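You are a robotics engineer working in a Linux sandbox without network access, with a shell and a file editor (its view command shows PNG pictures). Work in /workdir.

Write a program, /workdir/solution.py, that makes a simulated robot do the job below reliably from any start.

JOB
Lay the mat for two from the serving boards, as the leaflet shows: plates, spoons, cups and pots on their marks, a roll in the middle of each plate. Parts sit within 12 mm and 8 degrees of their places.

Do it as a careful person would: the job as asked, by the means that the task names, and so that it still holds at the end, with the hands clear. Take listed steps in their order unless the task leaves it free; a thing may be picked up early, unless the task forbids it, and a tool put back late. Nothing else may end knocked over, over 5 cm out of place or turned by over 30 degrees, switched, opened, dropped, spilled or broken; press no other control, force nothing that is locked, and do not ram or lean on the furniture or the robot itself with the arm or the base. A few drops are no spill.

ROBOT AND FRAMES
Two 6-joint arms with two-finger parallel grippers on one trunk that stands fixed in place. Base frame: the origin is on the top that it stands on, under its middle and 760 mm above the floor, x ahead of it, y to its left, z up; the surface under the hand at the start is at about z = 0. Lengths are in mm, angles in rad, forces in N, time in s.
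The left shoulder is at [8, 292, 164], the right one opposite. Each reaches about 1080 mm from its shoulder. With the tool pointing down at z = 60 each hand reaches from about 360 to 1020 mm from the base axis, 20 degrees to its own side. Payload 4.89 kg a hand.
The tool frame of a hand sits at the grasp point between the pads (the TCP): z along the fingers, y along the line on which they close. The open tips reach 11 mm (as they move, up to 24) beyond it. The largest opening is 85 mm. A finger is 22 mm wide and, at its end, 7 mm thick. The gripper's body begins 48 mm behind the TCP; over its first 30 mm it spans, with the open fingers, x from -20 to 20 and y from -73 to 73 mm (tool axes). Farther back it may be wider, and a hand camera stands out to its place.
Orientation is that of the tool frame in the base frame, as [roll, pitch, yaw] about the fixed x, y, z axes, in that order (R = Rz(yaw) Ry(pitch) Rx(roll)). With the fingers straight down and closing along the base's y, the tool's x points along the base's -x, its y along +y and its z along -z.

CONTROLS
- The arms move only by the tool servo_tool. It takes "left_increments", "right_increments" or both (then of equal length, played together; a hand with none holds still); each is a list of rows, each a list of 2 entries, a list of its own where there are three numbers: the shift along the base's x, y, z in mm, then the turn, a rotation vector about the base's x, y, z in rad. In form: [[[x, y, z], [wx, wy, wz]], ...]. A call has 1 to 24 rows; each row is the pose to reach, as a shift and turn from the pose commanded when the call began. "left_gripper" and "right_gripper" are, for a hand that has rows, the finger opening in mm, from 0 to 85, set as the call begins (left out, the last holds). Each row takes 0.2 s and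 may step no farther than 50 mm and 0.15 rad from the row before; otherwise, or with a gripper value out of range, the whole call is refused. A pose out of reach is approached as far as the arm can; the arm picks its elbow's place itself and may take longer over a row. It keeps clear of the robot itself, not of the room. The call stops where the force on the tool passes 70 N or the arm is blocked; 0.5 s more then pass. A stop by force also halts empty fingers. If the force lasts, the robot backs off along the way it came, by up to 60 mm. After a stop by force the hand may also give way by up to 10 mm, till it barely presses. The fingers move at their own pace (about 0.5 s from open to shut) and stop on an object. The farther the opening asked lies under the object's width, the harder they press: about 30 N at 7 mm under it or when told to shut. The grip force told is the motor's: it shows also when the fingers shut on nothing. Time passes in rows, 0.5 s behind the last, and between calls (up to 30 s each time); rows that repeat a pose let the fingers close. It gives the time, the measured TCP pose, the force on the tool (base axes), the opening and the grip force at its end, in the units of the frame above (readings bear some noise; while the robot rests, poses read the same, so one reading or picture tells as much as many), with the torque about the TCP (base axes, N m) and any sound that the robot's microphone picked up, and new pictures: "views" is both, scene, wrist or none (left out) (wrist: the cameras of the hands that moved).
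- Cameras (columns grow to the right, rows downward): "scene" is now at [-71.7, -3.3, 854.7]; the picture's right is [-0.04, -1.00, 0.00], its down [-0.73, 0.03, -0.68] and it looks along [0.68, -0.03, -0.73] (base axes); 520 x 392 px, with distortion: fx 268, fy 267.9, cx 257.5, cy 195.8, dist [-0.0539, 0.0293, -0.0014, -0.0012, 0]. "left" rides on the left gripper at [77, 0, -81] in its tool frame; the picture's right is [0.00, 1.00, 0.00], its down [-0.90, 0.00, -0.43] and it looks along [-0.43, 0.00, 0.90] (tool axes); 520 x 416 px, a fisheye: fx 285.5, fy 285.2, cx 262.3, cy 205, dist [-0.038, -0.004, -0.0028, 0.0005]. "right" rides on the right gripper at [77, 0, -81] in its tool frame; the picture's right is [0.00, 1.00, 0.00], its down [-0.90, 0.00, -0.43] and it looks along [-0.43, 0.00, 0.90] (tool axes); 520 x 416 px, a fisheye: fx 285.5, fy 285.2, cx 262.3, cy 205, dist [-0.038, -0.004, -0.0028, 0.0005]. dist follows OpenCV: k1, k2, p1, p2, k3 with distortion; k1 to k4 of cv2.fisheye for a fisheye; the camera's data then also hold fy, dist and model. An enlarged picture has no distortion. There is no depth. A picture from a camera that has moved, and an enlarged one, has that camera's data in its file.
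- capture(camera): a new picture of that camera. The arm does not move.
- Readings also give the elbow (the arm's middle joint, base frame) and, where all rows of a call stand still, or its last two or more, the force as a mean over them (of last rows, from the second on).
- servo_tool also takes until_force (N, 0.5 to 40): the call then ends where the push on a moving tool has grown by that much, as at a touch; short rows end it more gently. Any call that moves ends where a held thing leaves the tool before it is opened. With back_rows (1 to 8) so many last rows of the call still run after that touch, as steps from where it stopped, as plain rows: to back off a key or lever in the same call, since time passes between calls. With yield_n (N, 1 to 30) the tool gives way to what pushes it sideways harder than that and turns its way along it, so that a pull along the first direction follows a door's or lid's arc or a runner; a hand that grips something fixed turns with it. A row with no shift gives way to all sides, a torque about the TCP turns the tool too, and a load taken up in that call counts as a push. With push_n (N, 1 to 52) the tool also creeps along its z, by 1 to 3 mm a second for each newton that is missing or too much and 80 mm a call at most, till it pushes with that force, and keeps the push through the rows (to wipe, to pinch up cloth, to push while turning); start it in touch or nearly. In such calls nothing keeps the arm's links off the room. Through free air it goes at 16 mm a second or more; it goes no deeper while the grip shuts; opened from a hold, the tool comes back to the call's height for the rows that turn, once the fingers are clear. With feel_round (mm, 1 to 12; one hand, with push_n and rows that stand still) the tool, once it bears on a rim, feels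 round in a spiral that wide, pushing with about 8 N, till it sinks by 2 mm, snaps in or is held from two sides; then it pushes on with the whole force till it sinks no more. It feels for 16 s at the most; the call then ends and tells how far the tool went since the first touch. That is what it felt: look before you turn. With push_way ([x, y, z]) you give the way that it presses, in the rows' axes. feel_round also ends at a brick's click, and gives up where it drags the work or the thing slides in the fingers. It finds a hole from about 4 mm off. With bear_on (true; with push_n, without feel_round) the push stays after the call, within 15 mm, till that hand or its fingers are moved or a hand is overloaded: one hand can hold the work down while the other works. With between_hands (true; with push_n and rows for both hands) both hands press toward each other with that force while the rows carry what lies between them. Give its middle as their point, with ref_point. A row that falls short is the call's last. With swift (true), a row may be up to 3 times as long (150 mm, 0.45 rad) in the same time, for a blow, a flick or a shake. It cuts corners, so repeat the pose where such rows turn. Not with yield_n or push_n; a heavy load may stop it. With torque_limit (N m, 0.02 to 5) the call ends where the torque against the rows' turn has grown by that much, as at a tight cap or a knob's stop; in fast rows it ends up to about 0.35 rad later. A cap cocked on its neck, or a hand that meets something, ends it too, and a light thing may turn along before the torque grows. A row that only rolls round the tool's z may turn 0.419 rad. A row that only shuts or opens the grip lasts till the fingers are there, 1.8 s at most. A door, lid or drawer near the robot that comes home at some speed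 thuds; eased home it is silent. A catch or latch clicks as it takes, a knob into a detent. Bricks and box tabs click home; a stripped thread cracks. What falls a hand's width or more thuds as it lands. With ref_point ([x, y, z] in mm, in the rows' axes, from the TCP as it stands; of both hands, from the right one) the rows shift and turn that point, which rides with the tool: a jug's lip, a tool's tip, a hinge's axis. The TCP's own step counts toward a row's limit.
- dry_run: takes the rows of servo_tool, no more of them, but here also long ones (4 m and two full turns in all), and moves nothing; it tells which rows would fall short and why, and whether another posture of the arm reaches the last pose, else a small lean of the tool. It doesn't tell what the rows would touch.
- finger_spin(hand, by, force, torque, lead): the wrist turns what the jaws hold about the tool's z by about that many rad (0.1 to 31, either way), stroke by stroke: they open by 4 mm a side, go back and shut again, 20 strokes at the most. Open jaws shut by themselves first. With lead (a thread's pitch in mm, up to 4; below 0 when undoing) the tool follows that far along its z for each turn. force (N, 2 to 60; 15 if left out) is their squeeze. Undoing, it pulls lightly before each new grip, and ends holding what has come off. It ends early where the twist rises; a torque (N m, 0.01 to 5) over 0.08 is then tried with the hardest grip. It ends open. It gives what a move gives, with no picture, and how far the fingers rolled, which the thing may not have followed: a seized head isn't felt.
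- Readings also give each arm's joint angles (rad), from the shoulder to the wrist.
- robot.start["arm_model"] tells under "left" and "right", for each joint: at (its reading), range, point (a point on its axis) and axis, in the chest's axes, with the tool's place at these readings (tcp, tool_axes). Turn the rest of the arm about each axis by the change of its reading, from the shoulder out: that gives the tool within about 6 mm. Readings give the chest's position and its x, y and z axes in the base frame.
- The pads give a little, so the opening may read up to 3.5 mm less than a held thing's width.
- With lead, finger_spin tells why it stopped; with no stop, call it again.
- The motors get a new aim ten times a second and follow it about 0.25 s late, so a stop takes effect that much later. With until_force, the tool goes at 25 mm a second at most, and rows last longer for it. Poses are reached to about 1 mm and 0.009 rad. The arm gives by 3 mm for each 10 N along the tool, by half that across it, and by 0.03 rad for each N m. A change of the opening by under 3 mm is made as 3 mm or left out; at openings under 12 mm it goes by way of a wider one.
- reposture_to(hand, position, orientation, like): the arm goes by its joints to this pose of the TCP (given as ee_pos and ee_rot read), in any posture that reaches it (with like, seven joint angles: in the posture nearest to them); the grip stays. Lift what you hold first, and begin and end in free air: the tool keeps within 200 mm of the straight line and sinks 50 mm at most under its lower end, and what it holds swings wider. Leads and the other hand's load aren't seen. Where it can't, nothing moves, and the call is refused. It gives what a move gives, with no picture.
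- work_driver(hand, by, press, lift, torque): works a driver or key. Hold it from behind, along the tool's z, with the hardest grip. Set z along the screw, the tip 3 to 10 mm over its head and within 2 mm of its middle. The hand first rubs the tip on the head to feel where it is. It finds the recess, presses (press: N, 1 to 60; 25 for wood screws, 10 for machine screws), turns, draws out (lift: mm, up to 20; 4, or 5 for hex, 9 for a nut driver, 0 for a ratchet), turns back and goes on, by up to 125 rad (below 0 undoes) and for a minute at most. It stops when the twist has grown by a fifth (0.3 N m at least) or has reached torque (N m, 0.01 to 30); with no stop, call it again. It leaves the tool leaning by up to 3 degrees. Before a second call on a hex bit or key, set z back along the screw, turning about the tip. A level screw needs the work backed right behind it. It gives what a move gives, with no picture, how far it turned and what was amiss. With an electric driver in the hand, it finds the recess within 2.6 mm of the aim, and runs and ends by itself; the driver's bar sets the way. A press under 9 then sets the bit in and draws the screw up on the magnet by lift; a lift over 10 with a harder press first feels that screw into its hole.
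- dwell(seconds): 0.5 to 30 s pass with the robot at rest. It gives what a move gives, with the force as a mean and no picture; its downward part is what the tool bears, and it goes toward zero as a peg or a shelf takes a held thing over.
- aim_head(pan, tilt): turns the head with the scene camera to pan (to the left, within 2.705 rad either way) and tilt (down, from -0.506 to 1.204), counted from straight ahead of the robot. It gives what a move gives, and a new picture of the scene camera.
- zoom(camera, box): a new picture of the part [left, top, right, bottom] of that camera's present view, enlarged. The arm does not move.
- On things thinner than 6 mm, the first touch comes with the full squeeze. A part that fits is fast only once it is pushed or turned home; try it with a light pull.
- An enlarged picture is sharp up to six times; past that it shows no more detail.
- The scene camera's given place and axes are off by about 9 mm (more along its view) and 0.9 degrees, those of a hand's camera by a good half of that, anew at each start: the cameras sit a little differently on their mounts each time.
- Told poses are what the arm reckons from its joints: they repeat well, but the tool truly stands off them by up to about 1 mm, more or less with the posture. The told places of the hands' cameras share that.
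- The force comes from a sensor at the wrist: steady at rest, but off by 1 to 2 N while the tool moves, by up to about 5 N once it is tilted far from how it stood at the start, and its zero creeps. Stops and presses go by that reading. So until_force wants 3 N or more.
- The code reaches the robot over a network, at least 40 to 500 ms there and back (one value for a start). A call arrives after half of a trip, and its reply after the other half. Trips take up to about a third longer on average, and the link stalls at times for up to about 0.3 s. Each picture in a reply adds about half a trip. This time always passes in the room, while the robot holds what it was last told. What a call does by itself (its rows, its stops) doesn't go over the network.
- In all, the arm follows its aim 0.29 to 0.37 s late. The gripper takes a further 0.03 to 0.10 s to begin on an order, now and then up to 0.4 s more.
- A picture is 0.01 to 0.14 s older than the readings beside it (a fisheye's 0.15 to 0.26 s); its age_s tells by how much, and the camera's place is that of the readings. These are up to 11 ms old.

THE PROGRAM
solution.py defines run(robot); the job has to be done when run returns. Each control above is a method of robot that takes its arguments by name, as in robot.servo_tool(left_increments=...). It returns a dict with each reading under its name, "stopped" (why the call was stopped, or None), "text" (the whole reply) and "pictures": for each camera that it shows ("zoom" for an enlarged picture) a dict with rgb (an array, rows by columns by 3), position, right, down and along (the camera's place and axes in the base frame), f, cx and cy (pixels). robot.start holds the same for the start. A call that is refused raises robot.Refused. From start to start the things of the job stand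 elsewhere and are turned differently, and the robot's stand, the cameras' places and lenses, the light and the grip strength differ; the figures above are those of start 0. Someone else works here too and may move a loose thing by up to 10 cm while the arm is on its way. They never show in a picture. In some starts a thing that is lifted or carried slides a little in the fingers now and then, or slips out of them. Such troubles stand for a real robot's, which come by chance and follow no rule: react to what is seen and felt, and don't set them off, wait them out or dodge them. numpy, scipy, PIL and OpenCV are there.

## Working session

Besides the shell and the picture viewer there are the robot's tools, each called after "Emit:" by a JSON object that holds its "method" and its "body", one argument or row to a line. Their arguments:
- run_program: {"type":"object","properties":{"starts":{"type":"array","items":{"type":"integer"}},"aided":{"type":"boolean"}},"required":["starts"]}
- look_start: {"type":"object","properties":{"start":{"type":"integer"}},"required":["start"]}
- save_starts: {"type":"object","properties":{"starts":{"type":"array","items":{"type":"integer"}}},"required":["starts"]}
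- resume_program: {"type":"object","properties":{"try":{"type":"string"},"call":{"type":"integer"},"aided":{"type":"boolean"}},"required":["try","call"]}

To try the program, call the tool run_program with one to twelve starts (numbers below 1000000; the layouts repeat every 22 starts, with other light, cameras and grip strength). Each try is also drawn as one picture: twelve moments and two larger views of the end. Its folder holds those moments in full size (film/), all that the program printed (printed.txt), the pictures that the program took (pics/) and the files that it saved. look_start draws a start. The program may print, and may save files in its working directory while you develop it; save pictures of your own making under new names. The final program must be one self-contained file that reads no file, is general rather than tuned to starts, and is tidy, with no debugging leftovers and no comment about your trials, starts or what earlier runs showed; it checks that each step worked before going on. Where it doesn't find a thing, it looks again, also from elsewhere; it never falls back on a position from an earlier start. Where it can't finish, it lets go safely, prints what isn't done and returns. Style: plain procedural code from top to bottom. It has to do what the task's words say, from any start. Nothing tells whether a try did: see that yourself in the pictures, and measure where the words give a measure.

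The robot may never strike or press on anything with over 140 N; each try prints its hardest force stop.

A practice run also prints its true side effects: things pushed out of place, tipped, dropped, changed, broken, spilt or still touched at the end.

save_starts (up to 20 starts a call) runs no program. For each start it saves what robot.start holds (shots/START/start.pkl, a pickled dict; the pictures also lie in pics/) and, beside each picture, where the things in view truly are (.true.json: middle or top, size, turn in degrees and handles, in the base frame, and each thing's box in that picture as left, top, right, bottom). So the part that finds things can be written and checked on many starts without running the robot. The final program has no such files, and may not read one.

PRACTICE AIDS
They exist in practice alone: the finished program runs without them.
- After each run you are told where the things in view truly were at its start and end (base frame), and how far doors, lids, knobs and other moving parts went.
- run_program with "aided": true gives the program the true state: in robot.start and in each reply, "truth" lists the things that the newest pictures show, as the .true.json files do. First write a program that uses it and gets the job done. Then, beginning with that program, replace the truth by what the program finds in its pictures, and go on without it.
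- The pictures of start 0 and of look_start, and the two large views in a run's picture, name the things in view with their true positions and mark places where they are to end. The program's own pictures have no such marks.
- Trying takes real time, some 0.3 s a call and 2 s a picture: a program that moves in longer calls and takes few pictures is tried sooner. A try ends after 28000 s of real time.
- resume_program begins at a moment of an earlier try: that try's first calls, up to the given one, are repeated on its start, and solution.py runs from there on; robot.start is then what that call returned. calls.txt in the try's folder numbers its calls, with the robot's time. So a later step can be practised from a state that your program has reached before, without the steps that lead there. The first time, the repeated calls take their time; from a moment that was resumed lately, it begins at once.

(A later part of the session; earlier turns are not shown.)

```bash
cd /workdir && sed -n 800,1150p solution.py
```

```text
ROOMY = 45.0
# Profiles as (radius, height).
PLATE_PROFILE = [(0, -11.5), (71, -11.5), (90, 10), (115, 12.5)]
FLASK_PROFILE = [(38, 0), (38, 205), (30, 225), (30, 253), (0, 253)]
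# Boxes around the clutter beside the work space, from the mat's middle: the bottle, the bags and the low things.
KEEP_OUT = np.array([[(-260, 785, -50), (-150, 1000, 238)], [(-700, -260, -50), (-310, 260, 86)],
                     [(-700, -1000, -50), (-260, 1000, 44)]])


def lofted(loops, spacing):
    """Points on the surface that is stretched over a row of loops."""
    points = []
    for a, b in zip(loops, loops[1:]):
        for share in np.linspace(0, 1, int(length(b - a).max() / spacing) + 2):
            points.append(evenly(a + share * (b - a), spacing))
    return np.concatenate(points)


def skin(kind, spacing):
    """Points on a part's surface, in its own frame."""
    part = PARTS[kind]
    if kind == "plate":
        return lofted([ring(radius, z) for radius, z in PLATE_PROFILE], spacing)
    if kind == "spoon":
        bowl = lofted([part.edges[0], ring(0, -8) + BOWL], spacing)
        return np.concatenate([bowl] + [evenly(line, spacing) for line in part.edges[1:]])
    return lofted([part.hull[0] * UP] + part.hull + [part.hull[-1] * UP], spacing)


def leaflet_skin(mat):
    """The leaflet stands along the mat's near edge, leaning back on its props."""
    wedge = np.array([(-153, 0, -4), (-249, 0, 284), (-262, 0, 284), (-298, 0, -4), (-153, 0, -4)], float)
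    return from_frame(mat, lofted([wedge * UP + [-255, -212, 0], wedge - [0, 212, 0], wedge + [0, 212, 0],
                                   wedge * UP + [-255, 212, 0]], 8))


def obstacles(job, hand, without=None):
    """A search tree of surface points for each thing that stands about."""
    side = job.sides[hand]
    clouds = {key: placed(pose, skin(key[1], 4)) for key, pose in job.parts.items() if key != without}
    clouds.update(leaflet=side.leaflet, flask=side.flask)
    return {name: cKDTree(points) for name, points in clouds.items() if len(points)}


def gaps(trees, centres, radii):
    """For each obstacle and each pose, the least gap to the balls."""
    result = np.full((len(trees),) + centres.shape[:2], ROOMY)
    radii = np.broadcast_to(radii, centres.shape[:2])
    for row, tree in zip(result, trees.values()):
        near = length(centres - np.clip(centres, tree.mins, tree.maxes)) - radii < ROOMY
        row[near] = tree.query(centres[near], distance_upper_bound=ROOMY + radii.max(initial=0))[0] - radii[near]
    return np.minimum(result.min(2), ROOMY)


def headroom(side, centres, radii):
    """For each pose, the balls' least gap to the ground and to the clutter around the work space."""
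    local = into_frame(side.mat, centres)
    distances = [length(local - np.clip(local, low, high)) for low, high in KEEP_OUT]
    return (np.min(distances + [centres[..., 2] - ground(side, centres)], 0) - radii).min(1)


def travel(job, hand, goal, opening):
    """Take the empty hand to a pose, high over everything."""
    trees, options = obstacles(job, hand), []
    for rear in (0, 0.12, 0.25, 0.4):
        path = by_joints(hand, hand_pose(job, hand), goal, rear)
        centres, radii = arm_balls(hand, path, 85)
        gap = np.min([*gaps(trees, centres, radii), headroom(job.sides[hand], centres, radii) + 10,
                      (centres[..., 2] - radii).min(1) - 70, np.full(len(centres), 25)], 0)
        options.append((min(gap[0], gap[-1]) - gap.min() + 5 * rear, gap.min(), path))
    _, gap, path = min(options, key=lambda option: option[0])
    if gap < -15:
        raise Trouble(f"the {hand} hand finds no free way")
    follow(job, hand, path, opening=opening)


# ---------------------------------------------------------------- planning a move

# Finger openings: to come down around the part, to hold it, the width then felt, and to let it go.
Fingers = namedtuple("Fingers", "wide squeeze width loose")
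# A way to hold a part: the tool's pose in the part's frame.
Grip = namedtuple("Grip", "pos rot fingers cost")
FINGERS = {"plate": Fingers(24, 0, 14, 24), "spoon": Fingers(22, 0, 8, 17), "cup": Fingers(74, 44, 54, 66),
           "salt pot": Fingers(56, 27, 36, 48), "toothpick pot": Fingers(56, 27, 36, 48),
           "roll": Fingers(72, 48, 54, 62)}
BY_THE_BOWL, END_TO_END, LENGTHWISE = Fingers(56, 32, 41, 50), Fingers(85, 64, 73, 83), Fingers(85, 65, 71, 79)
RIM_SLIDE = 45.0
HOVER_HEIGHT = 140.0
UNDOING = 3000.0


def stances(kind, pose):
    """All the poses that look the same as this one: a standing round part may be spun about its axis."""
    if kind in ("spoon", "roll") or is_lying(kind, pose):
        return chain(pose)
    return chain(*[(pose[0], pose[1] @ turn("z", yaw)) for yaw in np.arange(24) * np.pi / 12])


def usual_grips(kind, pose):
    """The grips for a part that has room around it."""
    if kind == "plate":
        for slope, spin in product((0.57, 0.7), (-np.pi / 2, np.pi / 2)):
            rot = turn("y", slope - np.pi / 2) @ DOWN
            depth, gap = 41 - 23 * slope - tip_reach(12), 25 * np.sin(slope) - 0.9
            pos = [-115, 0, 11] + depth * rot[:, 2] - (gap / 2 + 1.5) * rot[:, 0]
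            yield Grip(pos, rot @ turn("z", spin), FINGERS[kind], 0)
        return
    if is_lying(kind, pose):
        height, leans, best = 6, np.radians([45, 55, 65, 90, 105, 120]), 0.8
    elif kind in ("spoon", "roll"):
        height, leans, best = 4 if kind == "spoon" else 7, (-0.3, 0, 0.3), 0
    elif is_upturned(pose):
        height, leans, best = -6, np.radians([120, 135, 150]), 2.3
    else:
        height, leans, best = 16, (0, 0.25, 0.5), 0
    for lean, spin in product(leans, (0, np.pi)):
        yield Grip(height * UP, turn("y", -lean) @ DOWN @ turn("z", spin), FINGERS[kind], 20 * abs(lean - best))


def further_grips(kind, pose):
    """The grips for a part that has fallen: at other places, canted, by the finger tips, or flat to turn it over."""
    usual = FINGERS[kind]
    snug = usual._replace(wide=usual.width + 10)
    over, cants, leans = np.eye(3), (0, -0.3, 0.3), (0, -0.4, 0.4)
    depths = (20, 14) if kind == "roll" else (14, 7)
    if is_upturned(pose) and kind not in VESSELS:
        points = HANDLE_EDGE[2:5] * [1, 0, 1] if kind == "spoon" else np.zeros((1, 3))
        places = [(point, 0, usual, 0) for point in points]
        over, cants, leans = turn("x", np.pi), (0,), (-1.08, -0.95, -0.8, 0, 0.8, 0.95, 1.08)
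    elif kind == "spoon":
        places = [(point * [1, 0, 1], 0, usual, abs(point[0]) / 4) for point in HANDLE_EDGE[2:6]]
        places += [(HANDLE_EDGE[1] * [0.96, 0, 1], 0, snug, 30), (HANDLE_EDGE[6] * [0.7, 0, 1], 0, usual, 5),
                   (BOWL + 2 * UP, 0, BY_THE_BOWL, 20)]
    elif kind == "roll":
        places = [(6 * UP, 0, usual, 0), (6 * UP, 0, snug, 10), (6 * UP, np.pi / 2, LENGTHWISE, 20)]
        leans = leans if pose[1][2, 2] > 0.7 else (-1.5, -1.15, -0.8, 0.8, 1.15, 1.5)
    elif is_lying(kind, pose):
        places = [(z * UP, 0, fingers, abs(z) / 2 + 10 * (fingers is snug))
                  for z, fingers in product((0, -18, 18), (usual, snug))]
        places += [(np.array([-14.0 * (kind == "cup"), 0, 0]), np.pi / 2, END_TO_END, 30)]
        over, cants, leans = LYING.T, (0, -0.35, 0.35, -0.7, 0.7), (0, -0.4, 0.4, -0.75)
    else:
        return
    for (point, across, fingers, cost), cant, lean, spin in product(places, cants, leans, (0, np.pi)):
        rot = over @ turn("z", across) @ turn("x", cant) @ turn("y", -lean) @ DOWN @ turn("z", spin)
        for depth in depths if not (across and cant) else ():
            pos = point + (depth - tip_reach(fingers.width)) * rot[:, 2]
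            yield Grip(pos, rot, fingers, cost + 20 * abs(cant) + 2 * (depths[0] - depth))


def grips(side, kind, pose, further):
    """The grips on a part, drawn back where the fingers would touch the ground, here or where it is to lie."""
    floor = max(ground(side, pose[0] + ring(32, 0)).max() + 2.5, lowest(kind, *pose) + 1.5)
    for grip in (further_grips if further else usual_grips)(kind, pose):
        balls, tool = hand_balls(grip.fingers.width), compose(pose, grip)
        here, there = ((placed(held, balls[:, :3])[:, 2] - balls[:, 3]).min() for held in (tool, grip))
        short = max(floor - here, 1.5 - PARTS[kind].size[2] - there if kind == "spoon" and grip.rot[2, 2] < 0 else 0, 0)
        if kind == "plate":
            yield grip
        elif tool[1][2, 2] < -0.3 and short < (6 if further else 30):
            yield grip._replace(pos=grip.pos + short / tool[1][2, 2] * grip.rot[:, 2])


def approach(kind, tool):
    """The poses on the way in: hovering, and down beside the part. Canted fingers then slide on along themselves."""
    slide = RIM_SLIDE if kind == "plate" else 70 * np.abs(tool[1][..., 2:, 1])
    entry = tool[0] - slide * tool[1][..., 2], tool[1]
    return raised(entry, np.maximum(HOVER_HEIGHT - entry[0][..., 2], 60)), entry


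def rate_stops(job, key, trees, poses, room, grip, setting_down):
    """The cost of taking or leaving the part in each pose, and which obstacles are in the way there."""
    hand, kind = key
    tool = compose(poses, grip)
    hover, entry = approach(kind, tool)
    stops = [(tool, entry, 0.5)] + [(entry, hover, share) for share in (0, 0.2, 0.4, 0.7, 1)]
    path = chain(tool, *[(a[0] + share * (b[0] - a[0]), tool[1]) for a, b, share in stops])
    centres, radii = arm_balls(hand, path, grip.fingers.loose if setting_down else grip.fingers.wide)
    possible = (within_reach(hand, path) & (headroom(job.sides[hand], centres, radii) > 0)).reshape(7, -1).all(0)
    gap = np.zeros((len(trees), len(possible)))
    gap[:, possible] = gaps(trees, centres[np.tile(possible, 7)], radii).reshape(len(trees), 7, possible.sum()).min(1)
    toll = np.array([[shifting_cost(job, key, name)] for name in trees])
    gap = np.minimum(gap, room)
    cost = np.where(gap < 1.5, toll, 60 * np.exp(-gap / 7)).sum(0)
    return np.where(possible, cost, np.inf), gap < 1.5


def own_room(job, key, trees, poses, setting_down):
    """The gaps between the part, going straight up or down in each pose, and the other things.

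    A plate that is set down leaves room to take the parts that are not yet laid.
    """
    points, room = placed(poses, skin(key[1], 7)), np.full((len(trees), len(poses[0])), ROOMY)
    for row, (name, tree) in zip(room, trees.items()):
        if name not in job.parts or name[1] == "plate" and (key[1] == "roll" or not setting_down):
            continue
        above = tree.data[tree.data[:, 2] > points[0, :, 2].max() - 8]
        if setting_down:
            spare = 18 if key[1] == "plate" and not on_mark(job, name) else 2
            row[:] = cKDTree(tree.data[:, :2]).query(points[..., :2], distance_upper_bound=70)[0].min(1) - spare
        elif len(above) and cKDTree(above[:, :2]).query(points[0, :, :2])[0].min() < 2.5:
            row[:] = 0
    return room


def way_out(job, key):
    """The level shift that draws a part out from under a plate's rim, or off the leaflet."""
    points = placed(job.parts[key], skin(key[1], 4))
    for (_, kind), (pos, _) in job.parts.items():
        out = (points - pos)[points[:, 2] < pos[2] + 8] * [1, 1, 0]
        out = out[(length(out) > 95) & (length(out) < 120)]
        if kind == "plate" != key[1] and len(out):
            return unit(out.mean(0)) * (120 - length(out).min())
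    leaflet = job.sides[key[0]].leaflet
    distances, nearest = cKDTree(leaflet).query(points)
    return unit((job.parts[key][0] - leaflet[nearest[distances.argmin()]]) * [1, 1, 0]) * max(12 - distances.min(), 0)


def shifting_cost(job, key, name):
    """The cost of having to clear an obstacle away first."""
    if name not in job.parts or name[1] == "plate":
        return np.inf
    return UNDOING if on_mark(job, name) else 1000


def load_points(kind, grip):
    """Points on the held part, in its frame. A plate pinched by its rim sags."""
    if kind != "plate":
        return skin(kind, 7)
    points, rim = skin(kind, 16), np.array([-110, 0, 11])
    sag = turn("y", np.arcsin(-grip.rot[2, 2]) - 0.05)
    return np.r_[points, (points - rim) @ sag.T + rim]


def carry_path(job, key, trees, start, goal, grip):
    """The cost and the tool's path for carrying a part: as low as is safe, and keeping it upright."""
    hand, kind = key
    top = start[1] @ goal[1].T @ UP
    tip = unit(np.cross(top, UP)) * np.arccos(np.clip(top[2], -1, 1))
    yaw = yaw_of((goal[1] @ spun(tip, start[1]).T)[:, 0])
    load, best = load_points(kind, grip), (np.inf, None)
    all_known = all(other in job.parts for other in SERVED[hand])
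    lifts = (125, 160, 200, 235) if kind == "plate" else (25, 45, 70, 100, 130) if all_known else (110, 140)
    for lift, spin, timing in product(lifts, (yaw, yaw - np.copysign(2 * np.pi, yaw)), ((0, 1), (0, 0.5), (0.5, 1))):
        cost = 0.2 * lift + 3 * abs(spin) + (timing != (0, 1))
        if cost > best[0]:
            continue
        share = np.linspace(0, 1, int(max(length(goal[0] - start[0]) / 12, 14 * abs(spin), 14 * length(tip))) + 3)
        turned = np.interp(share, timing, (0, 1))
        pos = start[0] + share[:, None] * (goal[0] - start[0])
        pos[:, 2] = max(start[0][2], goal[0][2]) + lift
        poses = pos, turn("z", spin * turned) @ spun(turned[:, None] * tip, start[1])
        path = compose(poses, grip)
        if not within_reach(hand, path).all():
            continue
        centres, radii = arm_balls(hand, path, grip.fingers.width)
        if headroom(job.sides[hand], centres, radii).min() < 8 or placed(poses, load)[..., 2].min() < BOARD_TOP + 8:
            continue
        gap = min(gaps(trees, centres, radii).min(), gaps(trees, placed(poses, load), 4).min())
        cost += 150 * np.exp(-gap / 10)
        if gap > 3 and cost < best[0]:
            best = cost, path
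    return best


def plan_move(job, key, goals, further):
    """The best way to take a part to one of the goals (pose, cost), or None. It may name parts to clear away first."""
    hand, kind = key
    trees, starts = obstacles(job, hand, key), stances(kind, job.parts[key])
    ends = chain(*[stances(kind, pose) for pose, _ in goals])
    end_costs = np.repeat([cost for _, cost in goals], len(ends[0]) // len(goals))
    start_room, end_room = own_room(job, key, trees, starts, False), own_room(job, key, trees, ends, True)
    options, plans = [], []
    for grip in grips(job.sides[hand], kind, job.parts[key], further):
        take, before = rate_stops(job, key, trees, starts, start_room, grip, False)
        tools = compose(starts, grip)
        for pos, rot in job.sides[hand].failed:
            take += 100 * ((length(tools[0] - pos) < 20) & (angle_between(tools[1], rot) < 0.2))
        if np.isinf(take.min()):
            continue
        leave, after = rate_stops(job, key, trees, ends, end_room, grip, True)
        first, last = arm_joints(hand, *tools), arm_joints(hand, *compose(ends, grip))
        costs = take[:, None] + leave + end_costs + grip.cost + 3 * np.abs(first[:, None] - last).sum(2)
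        for i, j in zip(*np.unravel_index(np.argsort(costs, None)[:8], costs.shape)):
            options.append(SimpleNamespace(
                key=key, grip=grip, cost=costs[i, j], start=(starts[0][i], starts[1][i]), goal=(ends[0][j], ends[1][j]),
                blockers=[name for name, flag in zip(trees, before[:, i] | after[:, j]) if flag]))
    for plan in sorted(options, key=lambda option: option.cost):
        if np.isfinite(plan.cost) and len(plans) < 4:
            others = {name: tree for name, tree in trees.items() if name not in plan.blockers}
            start = plan.start[0] + way_out(job, key), plan.start[1]
            cost, plan.path = carry_path(job, key, others, start, plan.goal, plan.grip)
            plan.cost += cost
            if plan.path is not None:
                plans.append(plan)
    return cheapest(*plans)


def parking_goals(job, key, rotations, keep_free):
    """Flat spots on the mat or the board, clear of other things, of the marks served earlier and of `keep_free`."""
    hand, kind = key
    side, order = job.sides[hand], list(MARKS)
    clouds = [tree.data for tree in obstacles(job, hand, key).values()] + [keep_free]
    clouds += [placed(mark_pose(job, other), skin(other[1], 6)) for other in order[:order.index(key)]]
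    others, goals = cKDTree(np.concatenate(clouds)[:, :2]), []
    for (frame, half), rot in product(((side.mat, MAT_HALF), (side.board, BOARD_HALF)), rotations):
        if frame is None:
            continue
        centres = from_frame(frame, level_grid(-half, half, 12, -lowest(kind, np.zeros(3), rot)).reshape(-1, 3))
        points = centres[:, None] + skin(kind, 14) @ rot.T
        fits = ((np.abs(into_frame(frame, points)[..., :2]) < half - 10).all((1, 2))
                & (SIDE[hand] * into_frame(side.mat, centres)[:, 1] > -50)
                & (length(centres - mark_pose(job, key)[0]) > 40) & (length(centres - job.parts[key][0]) > 30))
        room = np.minimum(others.query(points[fits, :, :2], distance_upper_bound=60)[0].min(1, initial=60), 60)
        lies_flat = kind in ("spoon", "roll") and job.parts[key][1][2, 2] > 0.7
        askew = angle_between(rot, mark_pose(job, key)[1]) if lies_flat else 0
        goals += [((pos, rot), 200 * np.exp(-gap / 15) + 0.04 * length(pos - job.parts[key][0]) + 20 * askew)
                  for pos, gap in zip(centres[fits], room) if gap > 10]
    chosen = []
    for pose, cost in sorted(goals, key=lambda goal: goal[1]):
        if all(length(pose[0] - other[0]) > 40 or angle_between(pose[1], other[1]) > 0.1 for other, _ in chosen):
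            chosen.append((pose, cost))
        if len(chosen) == (6 if len(rotations) == 1 else 60):
            break
    return chosen


def plan_parking(job, key, keep_free, further):
    """A move that puts a part aside.

    A cup or a pot is stood up, or else laid on its side where standing it up is easy. A spoon or
    a roll that lies on its back or its side is turned over far enough to settle the right way up.
    """
    kind, pose, level = key[1], job.parts[key], turn("z", np.arange(16) * np.pi / 8)
    choices = [(level if kind in ("spoon", "roll") else level[:1], 40)]
    if is_lying(kind, pose):
        choices.append((level[6:11] @ LYING, 90))
    elif is_on_head(kind, pose):
        choices = [(level[4:13] @ LYING, 90)]
    elif is_upturned(pose):
        choices = [(level[::2] @ turn("y", slope), 200 * abs(slope)) for slope in (0.75, 0.88, 1.0, 1.12, -1.0, -1.12)]
        choices.append((level[4::8] @ turn("x", np.pi), 400))
    elif kind == "roll" and pose[1][2, 2] < 0.7:
        choices += [(level[::2] @ turn("x", slope), 100) for slope in (-0.7, 0.7)]
    plans = []
    for rotations, detour in choices:
        goals = [(goal, cost + detour) for goal, cost in parking_goals(job, key, rotations, keep_free)]
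        plans.append(plan_move(job, key, goals, further) if goals else None)
    return cheapest(*plans)
```

```bash
cd /workdir && sed -n 1150,1500p solution.py
```

```text
def cheapest(*plans):
    return min(filter(None, plans), key=lambda plan: plan.cost, default=None)


def next_move(job, key):
    """The next move toward getting a part onto its mark, or None. What is laid is moved only as a last resort."""
    pos, rot = mark_pose(job, key)
    goals = [((pos + shift * rot[:, 1], rot), 8 * abs(shift)) for shift in ((0, -3, 3) if key[1] == "spoon" else (0,))]
    plan, keep_free, lying = None, np.zeros((0, 3)), is_lying(key[1], job.parts[key])
    for further in (False, True):
        if not plan or plan.cost > (130 if lying else UNDOING):
            plan = cheapest(plan, plan_move(job, key, goals, further))
            if not plan or lying:
                plan = cheapest(plan, plan_parking(job, key, keep_free, further))
    for _ in range(3):
        if not plan or not plan.blockers:
            return plan
        tools = chain(compose(plan.start, plan.grip), compose(plan.goal, plan.grip))
        balls = arm_balls(plan.key[0], chain(tools, approach(plan.key[1], tools)[1]), 60)[0].reshape(-1, 3)
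        keep_free = np.r_[keep_free, balls[balls[:, 2] < 110], placed(plan.goal, skin(plan.key[1], 8))]
        blocker = plan.blockers[0]
        plan = plan_parking(job, blocker, keep_free, False) or plan_parking(job, blocker, keep_free, True)
    return None


# ---------------------------------------------------------------- the marks

# The parts in the leaflet's order, each with the hand that serves it and its mark on the mat (x, y, yaw).
MARKS = {
    ("right", "plate"): (25.5, -182, 0), ("left", "plate"): (25.5, 118, 0),
    ("right", "spoon"): (38.5, -36.3, np.pi), ("left", "spoon"): (38.5, 264.2, np.pi),
    ("right", "cup"): (-108.7, -36.4, 0), ("left", "cup"): (-108.7, 264, 0),
    ("left", "toothpick pot"): (-118.7, 39.6, 0), ("right", "salt pot"): (-118.6, -277.3, 0),
    ("right", "roll"): (25.5, -182, np.pi / 2), ("left", "roll"): (25.5, 118, np.pi / 2),
}
SERVED = {hand: [key for key in MARKS if key[0] == hand] for hand in SIDE}


def mark_pose(job, key):
    """Where a part belongs. A roll goes between its mark and the middle of the plate that stands there."""
    hand, kind = key
    mat, (x, y, yaw) = job.sides[hand].mat, MARKS[key]
    pos = from_frame(mat, [x, y, PARTS[kind].size[2]])
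    if kind == "roll":
        pos[2] += 2
        if on_mark(job, (hand, "plate")):
            pos[:2] = (pos[:2] + job.parts[hand, "plate"][0][:2]) / 2
    return pos, turn("z", mat[3] + yaw)


def on_mark(job, key):
    """Whether a part was seen in its place. The bar is strict until it has been met or tried for a few times."""
    if key not in job.parts:
        return False
    (pos, rot), (wanted, wanted_rot) = job.parts[key], mark_pose(job, key)
    strict = job.tries[key] < 3 and key not in job.laid
    shift, twist = (6.0, 0.07) if strict else (9.0, 0.11)
    period = np.pi if key[1] == "roll" and not strict else 2 * np.pi
    turned = abs(wrap(yaw_of(rot[:, 0]) - yaw_of(wanted_rot[:, 0]), period))
    return bool(length((pos - wanted)[:2]) < shift and abs(pos[2] - wanted[2]) < 9 and rot[2, 2] > np.cos(0.15)
                and (turned < twist or key[1] not in ("spoon", "roll")))


# ---------------------------------------------------------------- looking

# Where the hand stands for a survey of its side: from the mat's middle x and y outward, height, and yaw.
STATIONS = [(-70, 250, 330, 0), (-60, 40, 330, 0), (40, 130, 290, -1.4), (70, 400, 290, -1.4),
            (50, 620, 290, -1.4), (-60, 620, 330, 0), (-70, 470, 330, 0)]
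CALIBRATION_STATION = (-20, 260, 300, 1.4)


def station_pose(job, hand, station):
    x, y, z, yaw = station
    pos, rot = from_frame(job.sides[hand].mat, [x, SIDE[hand] * y, z]), turn("z", SIDE[hand] * yaw) @ DOWN
    inward = unit((SHOULDER * [1, SIDE[hand], 1] - pos) * [1, 1, 0])
    while arm_joints(hand, pos[None], rot[None])[0, 2] < 0.35:
        pos = pos + 5 * inward
    return pos, rot


def tour(job, hand, stations):
    views = []
    for station in stations:
        travel(job, hand, station_pose(job, hand, station), 85)
        views.append(take_view(job, hand))
    return views


def calibrate(job, hand):
    """Find the mat, and from its print the camera's true place on the hand and its white balance."""
    side = job.sides[hand]
    for x, y in ((600, 160), (660, 320), (560, 60)):
        lookout = np.array([x, SIDE[hand] * y, 380.0]), DOWN
        follow(job, hand, by_joints(hand, hand_pose(job, hand), lookout), opening=85)
        side.mat = spot_sheet([take_view(job, hand, wide=True)], MAT_RED, MAT_HALF, MAT_TOP, TABLE_AREA)
        if side.mat is None:
            continue
        side.leaflet = leaflet_skin(side.mat)
        views = tour(job, hand, STATIONS + [CALIBRATION_STATION])
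        side.mat, correction, share = fit_print(views, side.mat, side.correction)
        if share > 0.45:
            break
    else:
        raise Trouble(f"the {hand} hand's camera does not find the mat")
    grid = from_frame(side.mat, level_grid((-120, -280), (120, 280), 8, 0))
    tints = [sample(view.tint, project(view, grid))[sample(view.free, project(view, grid)) > 0.9] for view in views]
    side.correction, side.leaflet = correction, leaflet_skin(side.mat)
    side.white = (np.median(np.concatenate(tints), 0) - MAT_RED).astype(np.float32)
    for view in views:
        view.tint -= side.white
    study(job, hand, views)


def area_of(side, *corners):
    """The bounds in the base frame of a rectangle that is given from the mat's middle."""
    corners = from_frame(side.mat, [(x, y, 0) for x, y in corners])
    return corners.min(0)[:2], corners.max(0)[:2]


def locate(job, hand, views):
    """Bring what is known of the hand's side up to date."""
    side = job.sides[hand]
    mat, _, share = fit_print(views, side.mat)
    if share < 0.3:
        rough = spot_sheet(views, MAT_RED, MAT_HALF, MAT_TOP, TABLE_AREA)
        mat, _, share = (mat, None, 0) if rough is None else fit_print(views, rough)
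    if share > 0.3 and length((mat - side.mat) * [1, 1, 0, 250]) > 4:
        side.mat = mat
    area = area_of(side, (-260, -SIDE[hand] * 150), (180, SIDE[hand] * 800))
    side.board = spot_sheet(views, WOOD, BOARD_HALF, BOARD_TOP, area)
    for key in SERVED[hand]:
        job.parts.pop(key, None)
        taken = [pose[0] for (_, kind), pose in job.parts.items()
                 if kind == key[1] or PARTS[kind].hull and PARTS[key[1]].hull]
        found = job.sightings[key] = find(views, key[1], area, job.sightings.get(key), taken, side.earlier)
        if found.score > FAIR_MATCH:
            job.parts[key] = straightened(side, views, key[1], found.pose)
    beside = area_of(side, (-300, SIDE[hand] * 560), (0, SIDE[hand] * 830))
    flask = spot_sheet(views, FLASK_ORANGE, np.full(2, 31), 6, beside)
    if flask is not None and all(length((flask[:3] - pose[0])[:2]) > 45 for pose in job.parts.values()):
        side.flask = flask[:3] * [1, 1, 0] + lofted([ring(*size) for size in FLASK_PROFILE], 6)


def fallen(job, hand):
    return [key for key in SERVED[hand] if key in job.parts and job.parts[key][1][2, 2] < 0.7]


def study(job, hand, views):
    """Locate the parts, with a closer look from several sides at any that is hard to see, or is or was fallen."""
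    side, doubtful = job.sides[hand], fallen(job, hand)
    locate(job, hand, views)
    doubtful += fallen(job, hand) + [key for key in SERVED[hand] if job.sightings[key].score < GOOD_MATCH]
    places = [job.sightings[key].pose[0] for key in dict.fromkeys(doubtful) if job.sightings[key].pose]
    if places:
        stations = []
        for place, yaw in product(places[:2], (-1.4, -0.5, 0.5, 1.4)):
            x, y, _ = into_frame(side.mat, place) * [1, SIDE[hand], 1] - 120 * heading(yaw)
            stations.append((x, y, 330, yaw))
        locate(job, hand, views + tour(job, hand, stations + STATIONS[-1:]))
    if all(key in job.parts for key in SERVED[hand]):
        side.earlier = views[:len(STATIONS)]
        for view in side.earlier:
            del view.tint, view.edges
    job.laid = {key for key in MARKS if on_mark(job, key)}
    side.surveyed = job.moves


def survey(job, hand, twice=False):
    """Look the hand's side over; look again from other places if asked to, or if a part is missing."""
    views = []
    for number, shift in enumerate(((0, 0, 0, 0), (40, -90, 20, 0.6), (-40, 70, 30, -0.5))):
        views += tour(job, hand, np.add(STATIONS, shift))
        if number >= twice:
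            study(job, hand, views)
            if all(key in job.parts or job.tries[key] >= MOST_TRIES for key in SERVED[hand]):
                return


def still_there(job, key):
    """A last look from close by. A doubt does not count if a survey has already settled it."""
    pose = job.parts[key]
    found = refine([take_view(job, key[0], wide=True)], key[1], [pose], (3, 3, 0.1, 0, 0, 0.03))
    settled = length(job.doubted.pop(key, np.inf) - pose[0]) < 4
    if settled or found.score > (0.1 if pose[1][2, 2] > 0.7 else 0.05) and length(found.pose[0] - pose[0]) < 10:
        return True
    job.doubted[key] = pose[0]
    return False


# ---------------------------------------------------------------- handling

MOST_TRIES = 9
GENTLE = 3.5


def rim_arc(tool):
    """The tool's path up from a pinched rim while the plate tips about the far side of its foot."""
    span, drop = 176.0, 24.5
    tilt = np.linspace(0, np.arcsin(-tool[1][2, 2]) - 0.15, 8)[:, None]
    ahead = span * (1 - np.cos(tilt)) + drop * np.sin(tilt)
    high = span * np.sin(tilt) - drop * (1 - np.cos(tilt))
    return tool[0] + ahead * unit(tool[1][:, 2] * [1, 1, 0]) + high * UP, np.tile(tool[1], (8, 1, 1))


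def backwards(path):
    return path[0][::-1], path[1][::-1]


def squeeze_part(job, key, fingers):
    """Close the fingers, on a roll in two gentle steps. Tells whether they hold the part."""
    hand, kind = key
    for opening in (fingers.loose, fingers.squeeze) if kind == "roll" else (fingers.squeeze,):
        set_fingers(job, hand, opening)
    return holds(job, hand) and job.readings[hand + "_width"] < fingers.width + 10


def reach_for(job, key, tool, opening):
    """Bring the open fingers around a part, looking at it once more on the way."""
    hand, kind = key
    hover, entry = approach(kind, tool)
    travel(job, hand, hover, opening)
    near = raised(entry, 10 if kind == "plate" else 45)
    if creep(job, hand, chain(near), GENTLE) < 4 and not still_there(job, key):
        trouble = f"the {kind} is not where it was seen"
    elif length(hand_pose(job, hand)[0] - near[0]) > 4 or creep(job, hand, chain(entry, tool), GENTLE, 4) > 5:
        trouble = f"the fingers met something on their way to the {kind}"
        job.sides[hand].failed.append(tool)
    else:
        return
    way_back = [entry] if hand_pose(job, hand)[0][2] < entry[0][2] else []
    follow(job, hand, straight(hand_pose(job, hand), *way_back, hover), 15)
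    raise Trouble(trouble)


def set_down(job, key, tool):
    """Lower the held part until it stands, feeling twice if need be. Gives how far it stopped short."""
    hand, kind = key
    if kind == "plate":
        path, force = backwards(rim_arc(tool)), 20
    else:
        path, force = chain(raised(tool, -0.5 if kind == "roll" else -5)), GENTLE
    for _ in range(2):
        below = path[0][:, 2] < hand_pose(job, hand)[0][2]
        short = creep(job, hand, (path[0][below], path[1][below]), force) if below.any() else 0
        if short < 10:
            break
    return short


def tip_over(job, key, pose):
    """Draw a part that has been set down on its edge toward its underside, so that it pivots in the fingers."""
    pos, rot = hand_pose(job, key[0])
    creep(job, key[0], chain((pos - 3 * UP, rot), (pos - 3 * UP - 20 * unit(pose[1][:, 2] * [1, 1, 0]), rot)), 8, 3)


def let_go(job, key, opening):
    """Open the fingers and draw the hand up and away."""
    hand, kind = key
    set_fingers(job, hand, opening)
    hover, entry = approach(kind, hand_pose(job, hand))
    follow(job, hand, straight(hand_pose(job, hand), entry, hover), 15)


def carry_out(job, plan):
    """Pick a part up and set it down. Whatever happens, the hand ends empty and above the table."""
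    key = hand, kind = plan.key
    take, fingers = compose(plan.start, plan.grip), plan.grip.fingers
    reach_for(job, key, take, fingers.wide)
    leave = compose(plan.goal, (plan.start[1].T @ (hand_pose(job, hand)[0] - plan.start[0]), plan.grip.rot))
    job.sightings[key] = SimpleNamespace(pose=plan.goal, score=np.inf, trust=1)
    try:
        if not squeeze_part(job, key, fingers):
            job.sides[hand].failed.append(take)
            raise Trouble(f"the fingers missed the {kind}")
        pos, rot = hand_pose(job, hand)
        lift_off = (rim_arc(take), 14) if kind == "plate" else ((pos + way_out(job, key) + 10 * UP, rot), 2)
        for path, step in (lift_off, (next(zip(*plan.path)), 14), (plan.path, 24)):
            follow(job, hand, path, step)
            if not holds(job, hand):
                raise Trouble(f"the {kind} slipped out")
        if set_down(job, key, leave) > 45 and holds(job, hand):
            follow(job, hand, backwards(plan.path), 14)
            set_down(job, key, take)
            raise Trouble(f"something is in the way of the {kind}")
        if kind == "roll" and 0 < plan.goal[1][2, 2] < 0.9:
            tip_over(job, key, plan.goal)
    except (Trouble, job.robot.Refused):
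        pose = hand_pose(job, hand)
        if holds(job, hand) and pose[0][2] > take[0][2] + 10:
            set_down(job, key, raised(pose, min(take[0][2], leave[0][2]) - pose[0][2]))
        raise
    finally:
        let_go(job, key, fingers.loose)


def serve(job, key):
    """One move toward getting a part onto its mark, and a survey to see what came of it."""
    hand = key[0]
    job.tries[key] += 1
    try:
        plan = next_move(job, key) if key in job.parts else None
        if plan is None:
            job.tries[key] += 1
            raise Trouble(f"the {hand} {key[1]} is " + ("out of reach" if key in job.parts else "not to be seen"))
        hand = plan.key[0]
        job.moves += 1
        carry_out(job, plan)
    except (Trouble, job.robot.Refused) as trouble:
        print(f"{trouble}; looking again")
        survey(job, hand, twice=True)
    else:
        survey(job, hand)


def lay_the_mat(job):
    for hand in SIDE:
        calibrate(job, hand)
    while True:
        waiting = [key for key in MARKS if not on_mark(job, key) and job.tries[key] < MOST_TRIES
                   and (key[1] != "roll" or on_mark(job, (key[0], "plate")))]
        stale = [hand for hand in SIDE if job.sides[hand].surveyed < job.moves]
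        if waiting:
            serve(job, waiting[0])
        elif stale:
            survey(job, stale[0])
        else:
            return


def unseen_side():
    """What is known of a hand's camera and of its side of the table before it has looked."""
    return SimpleNamespace(correction=np.zeros(6), white=np.zeros(2, np.float32), mat=None, board=None,
                           leaflet=np.zeros((0, 3)), flask=np.zeros((0, 3)), failed=[], earlier=[], surveyed=-1)


def run(robot):
    job = SimpleNamespace(robot=robot, readings=dict(robot.start), sides={hand: unseen_side() for hand in SIDE},
                          parts={}, laid=set(), sightings={}, doubted={}, tries=dict.fromkeys(MARKS, 0), moves=0)
    try:
        for hand in SIDE:
            pose = hand_pose(job, hand)
            follow(job, hand, straight(pose, raised(pose, 380 - pose[0][2])))
        lay_the_mat(job)
    except (Trouble, robot.Refused) as trouble:
        print(f"stopped: {trouble}")
    missing = [f"{kind} ({hand})" for hand, kind in MARKS if not on_mark(job, (hand, kind))]
    print("not done: " + ", ".join(missing) if missing else "the mat is laid")
```

```bash
cd /workdir && python - <<'E'
import ast,re
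s=open('solution.py').read()
t=ast.parse(s)
names=[]
for n in t.body:
    if isinstance(n,(ast.FunctionDef,ast.ClassDef)): names.append(n.name)
    elif isinstance(n,ast.Assign):
        for x in n.targets:
            names+= [e.id for e in ast.walk(x) if isinstance(e,ast.Name)]
    elif isinstance(n,(ast.Import,ast.ImportFrom)):
        names+=[a.asname or a.name for a in n.names]
print([n for n in names if len(re.findall(r'\b'+n+r'\b',s))<2])
# unused args / locals
for n in ast.walk(t):
    if isinstance(n,ast.FunctionDef):
        loads={e.id for e in ast.walk(n) if isinstance(e,ast.Name) and isinstance(e.ctx,ast.Load)}
        st={e.id for e in ast.walk(n) if isinstance(e,ast.Name) and isinstance(e.ctx,ast.Store)}|{a.arg for a in n.args.args}
        u=st-loads-{'_'}
        if u: print(n.name,u)
E
md5sum solution.py; cp solution.py dev/final_candidate_065.py
```

```text
[]
shifting_cost {'key'}
a4d49bf79c0a3735a70c4af4081b4d71  solution.py
```

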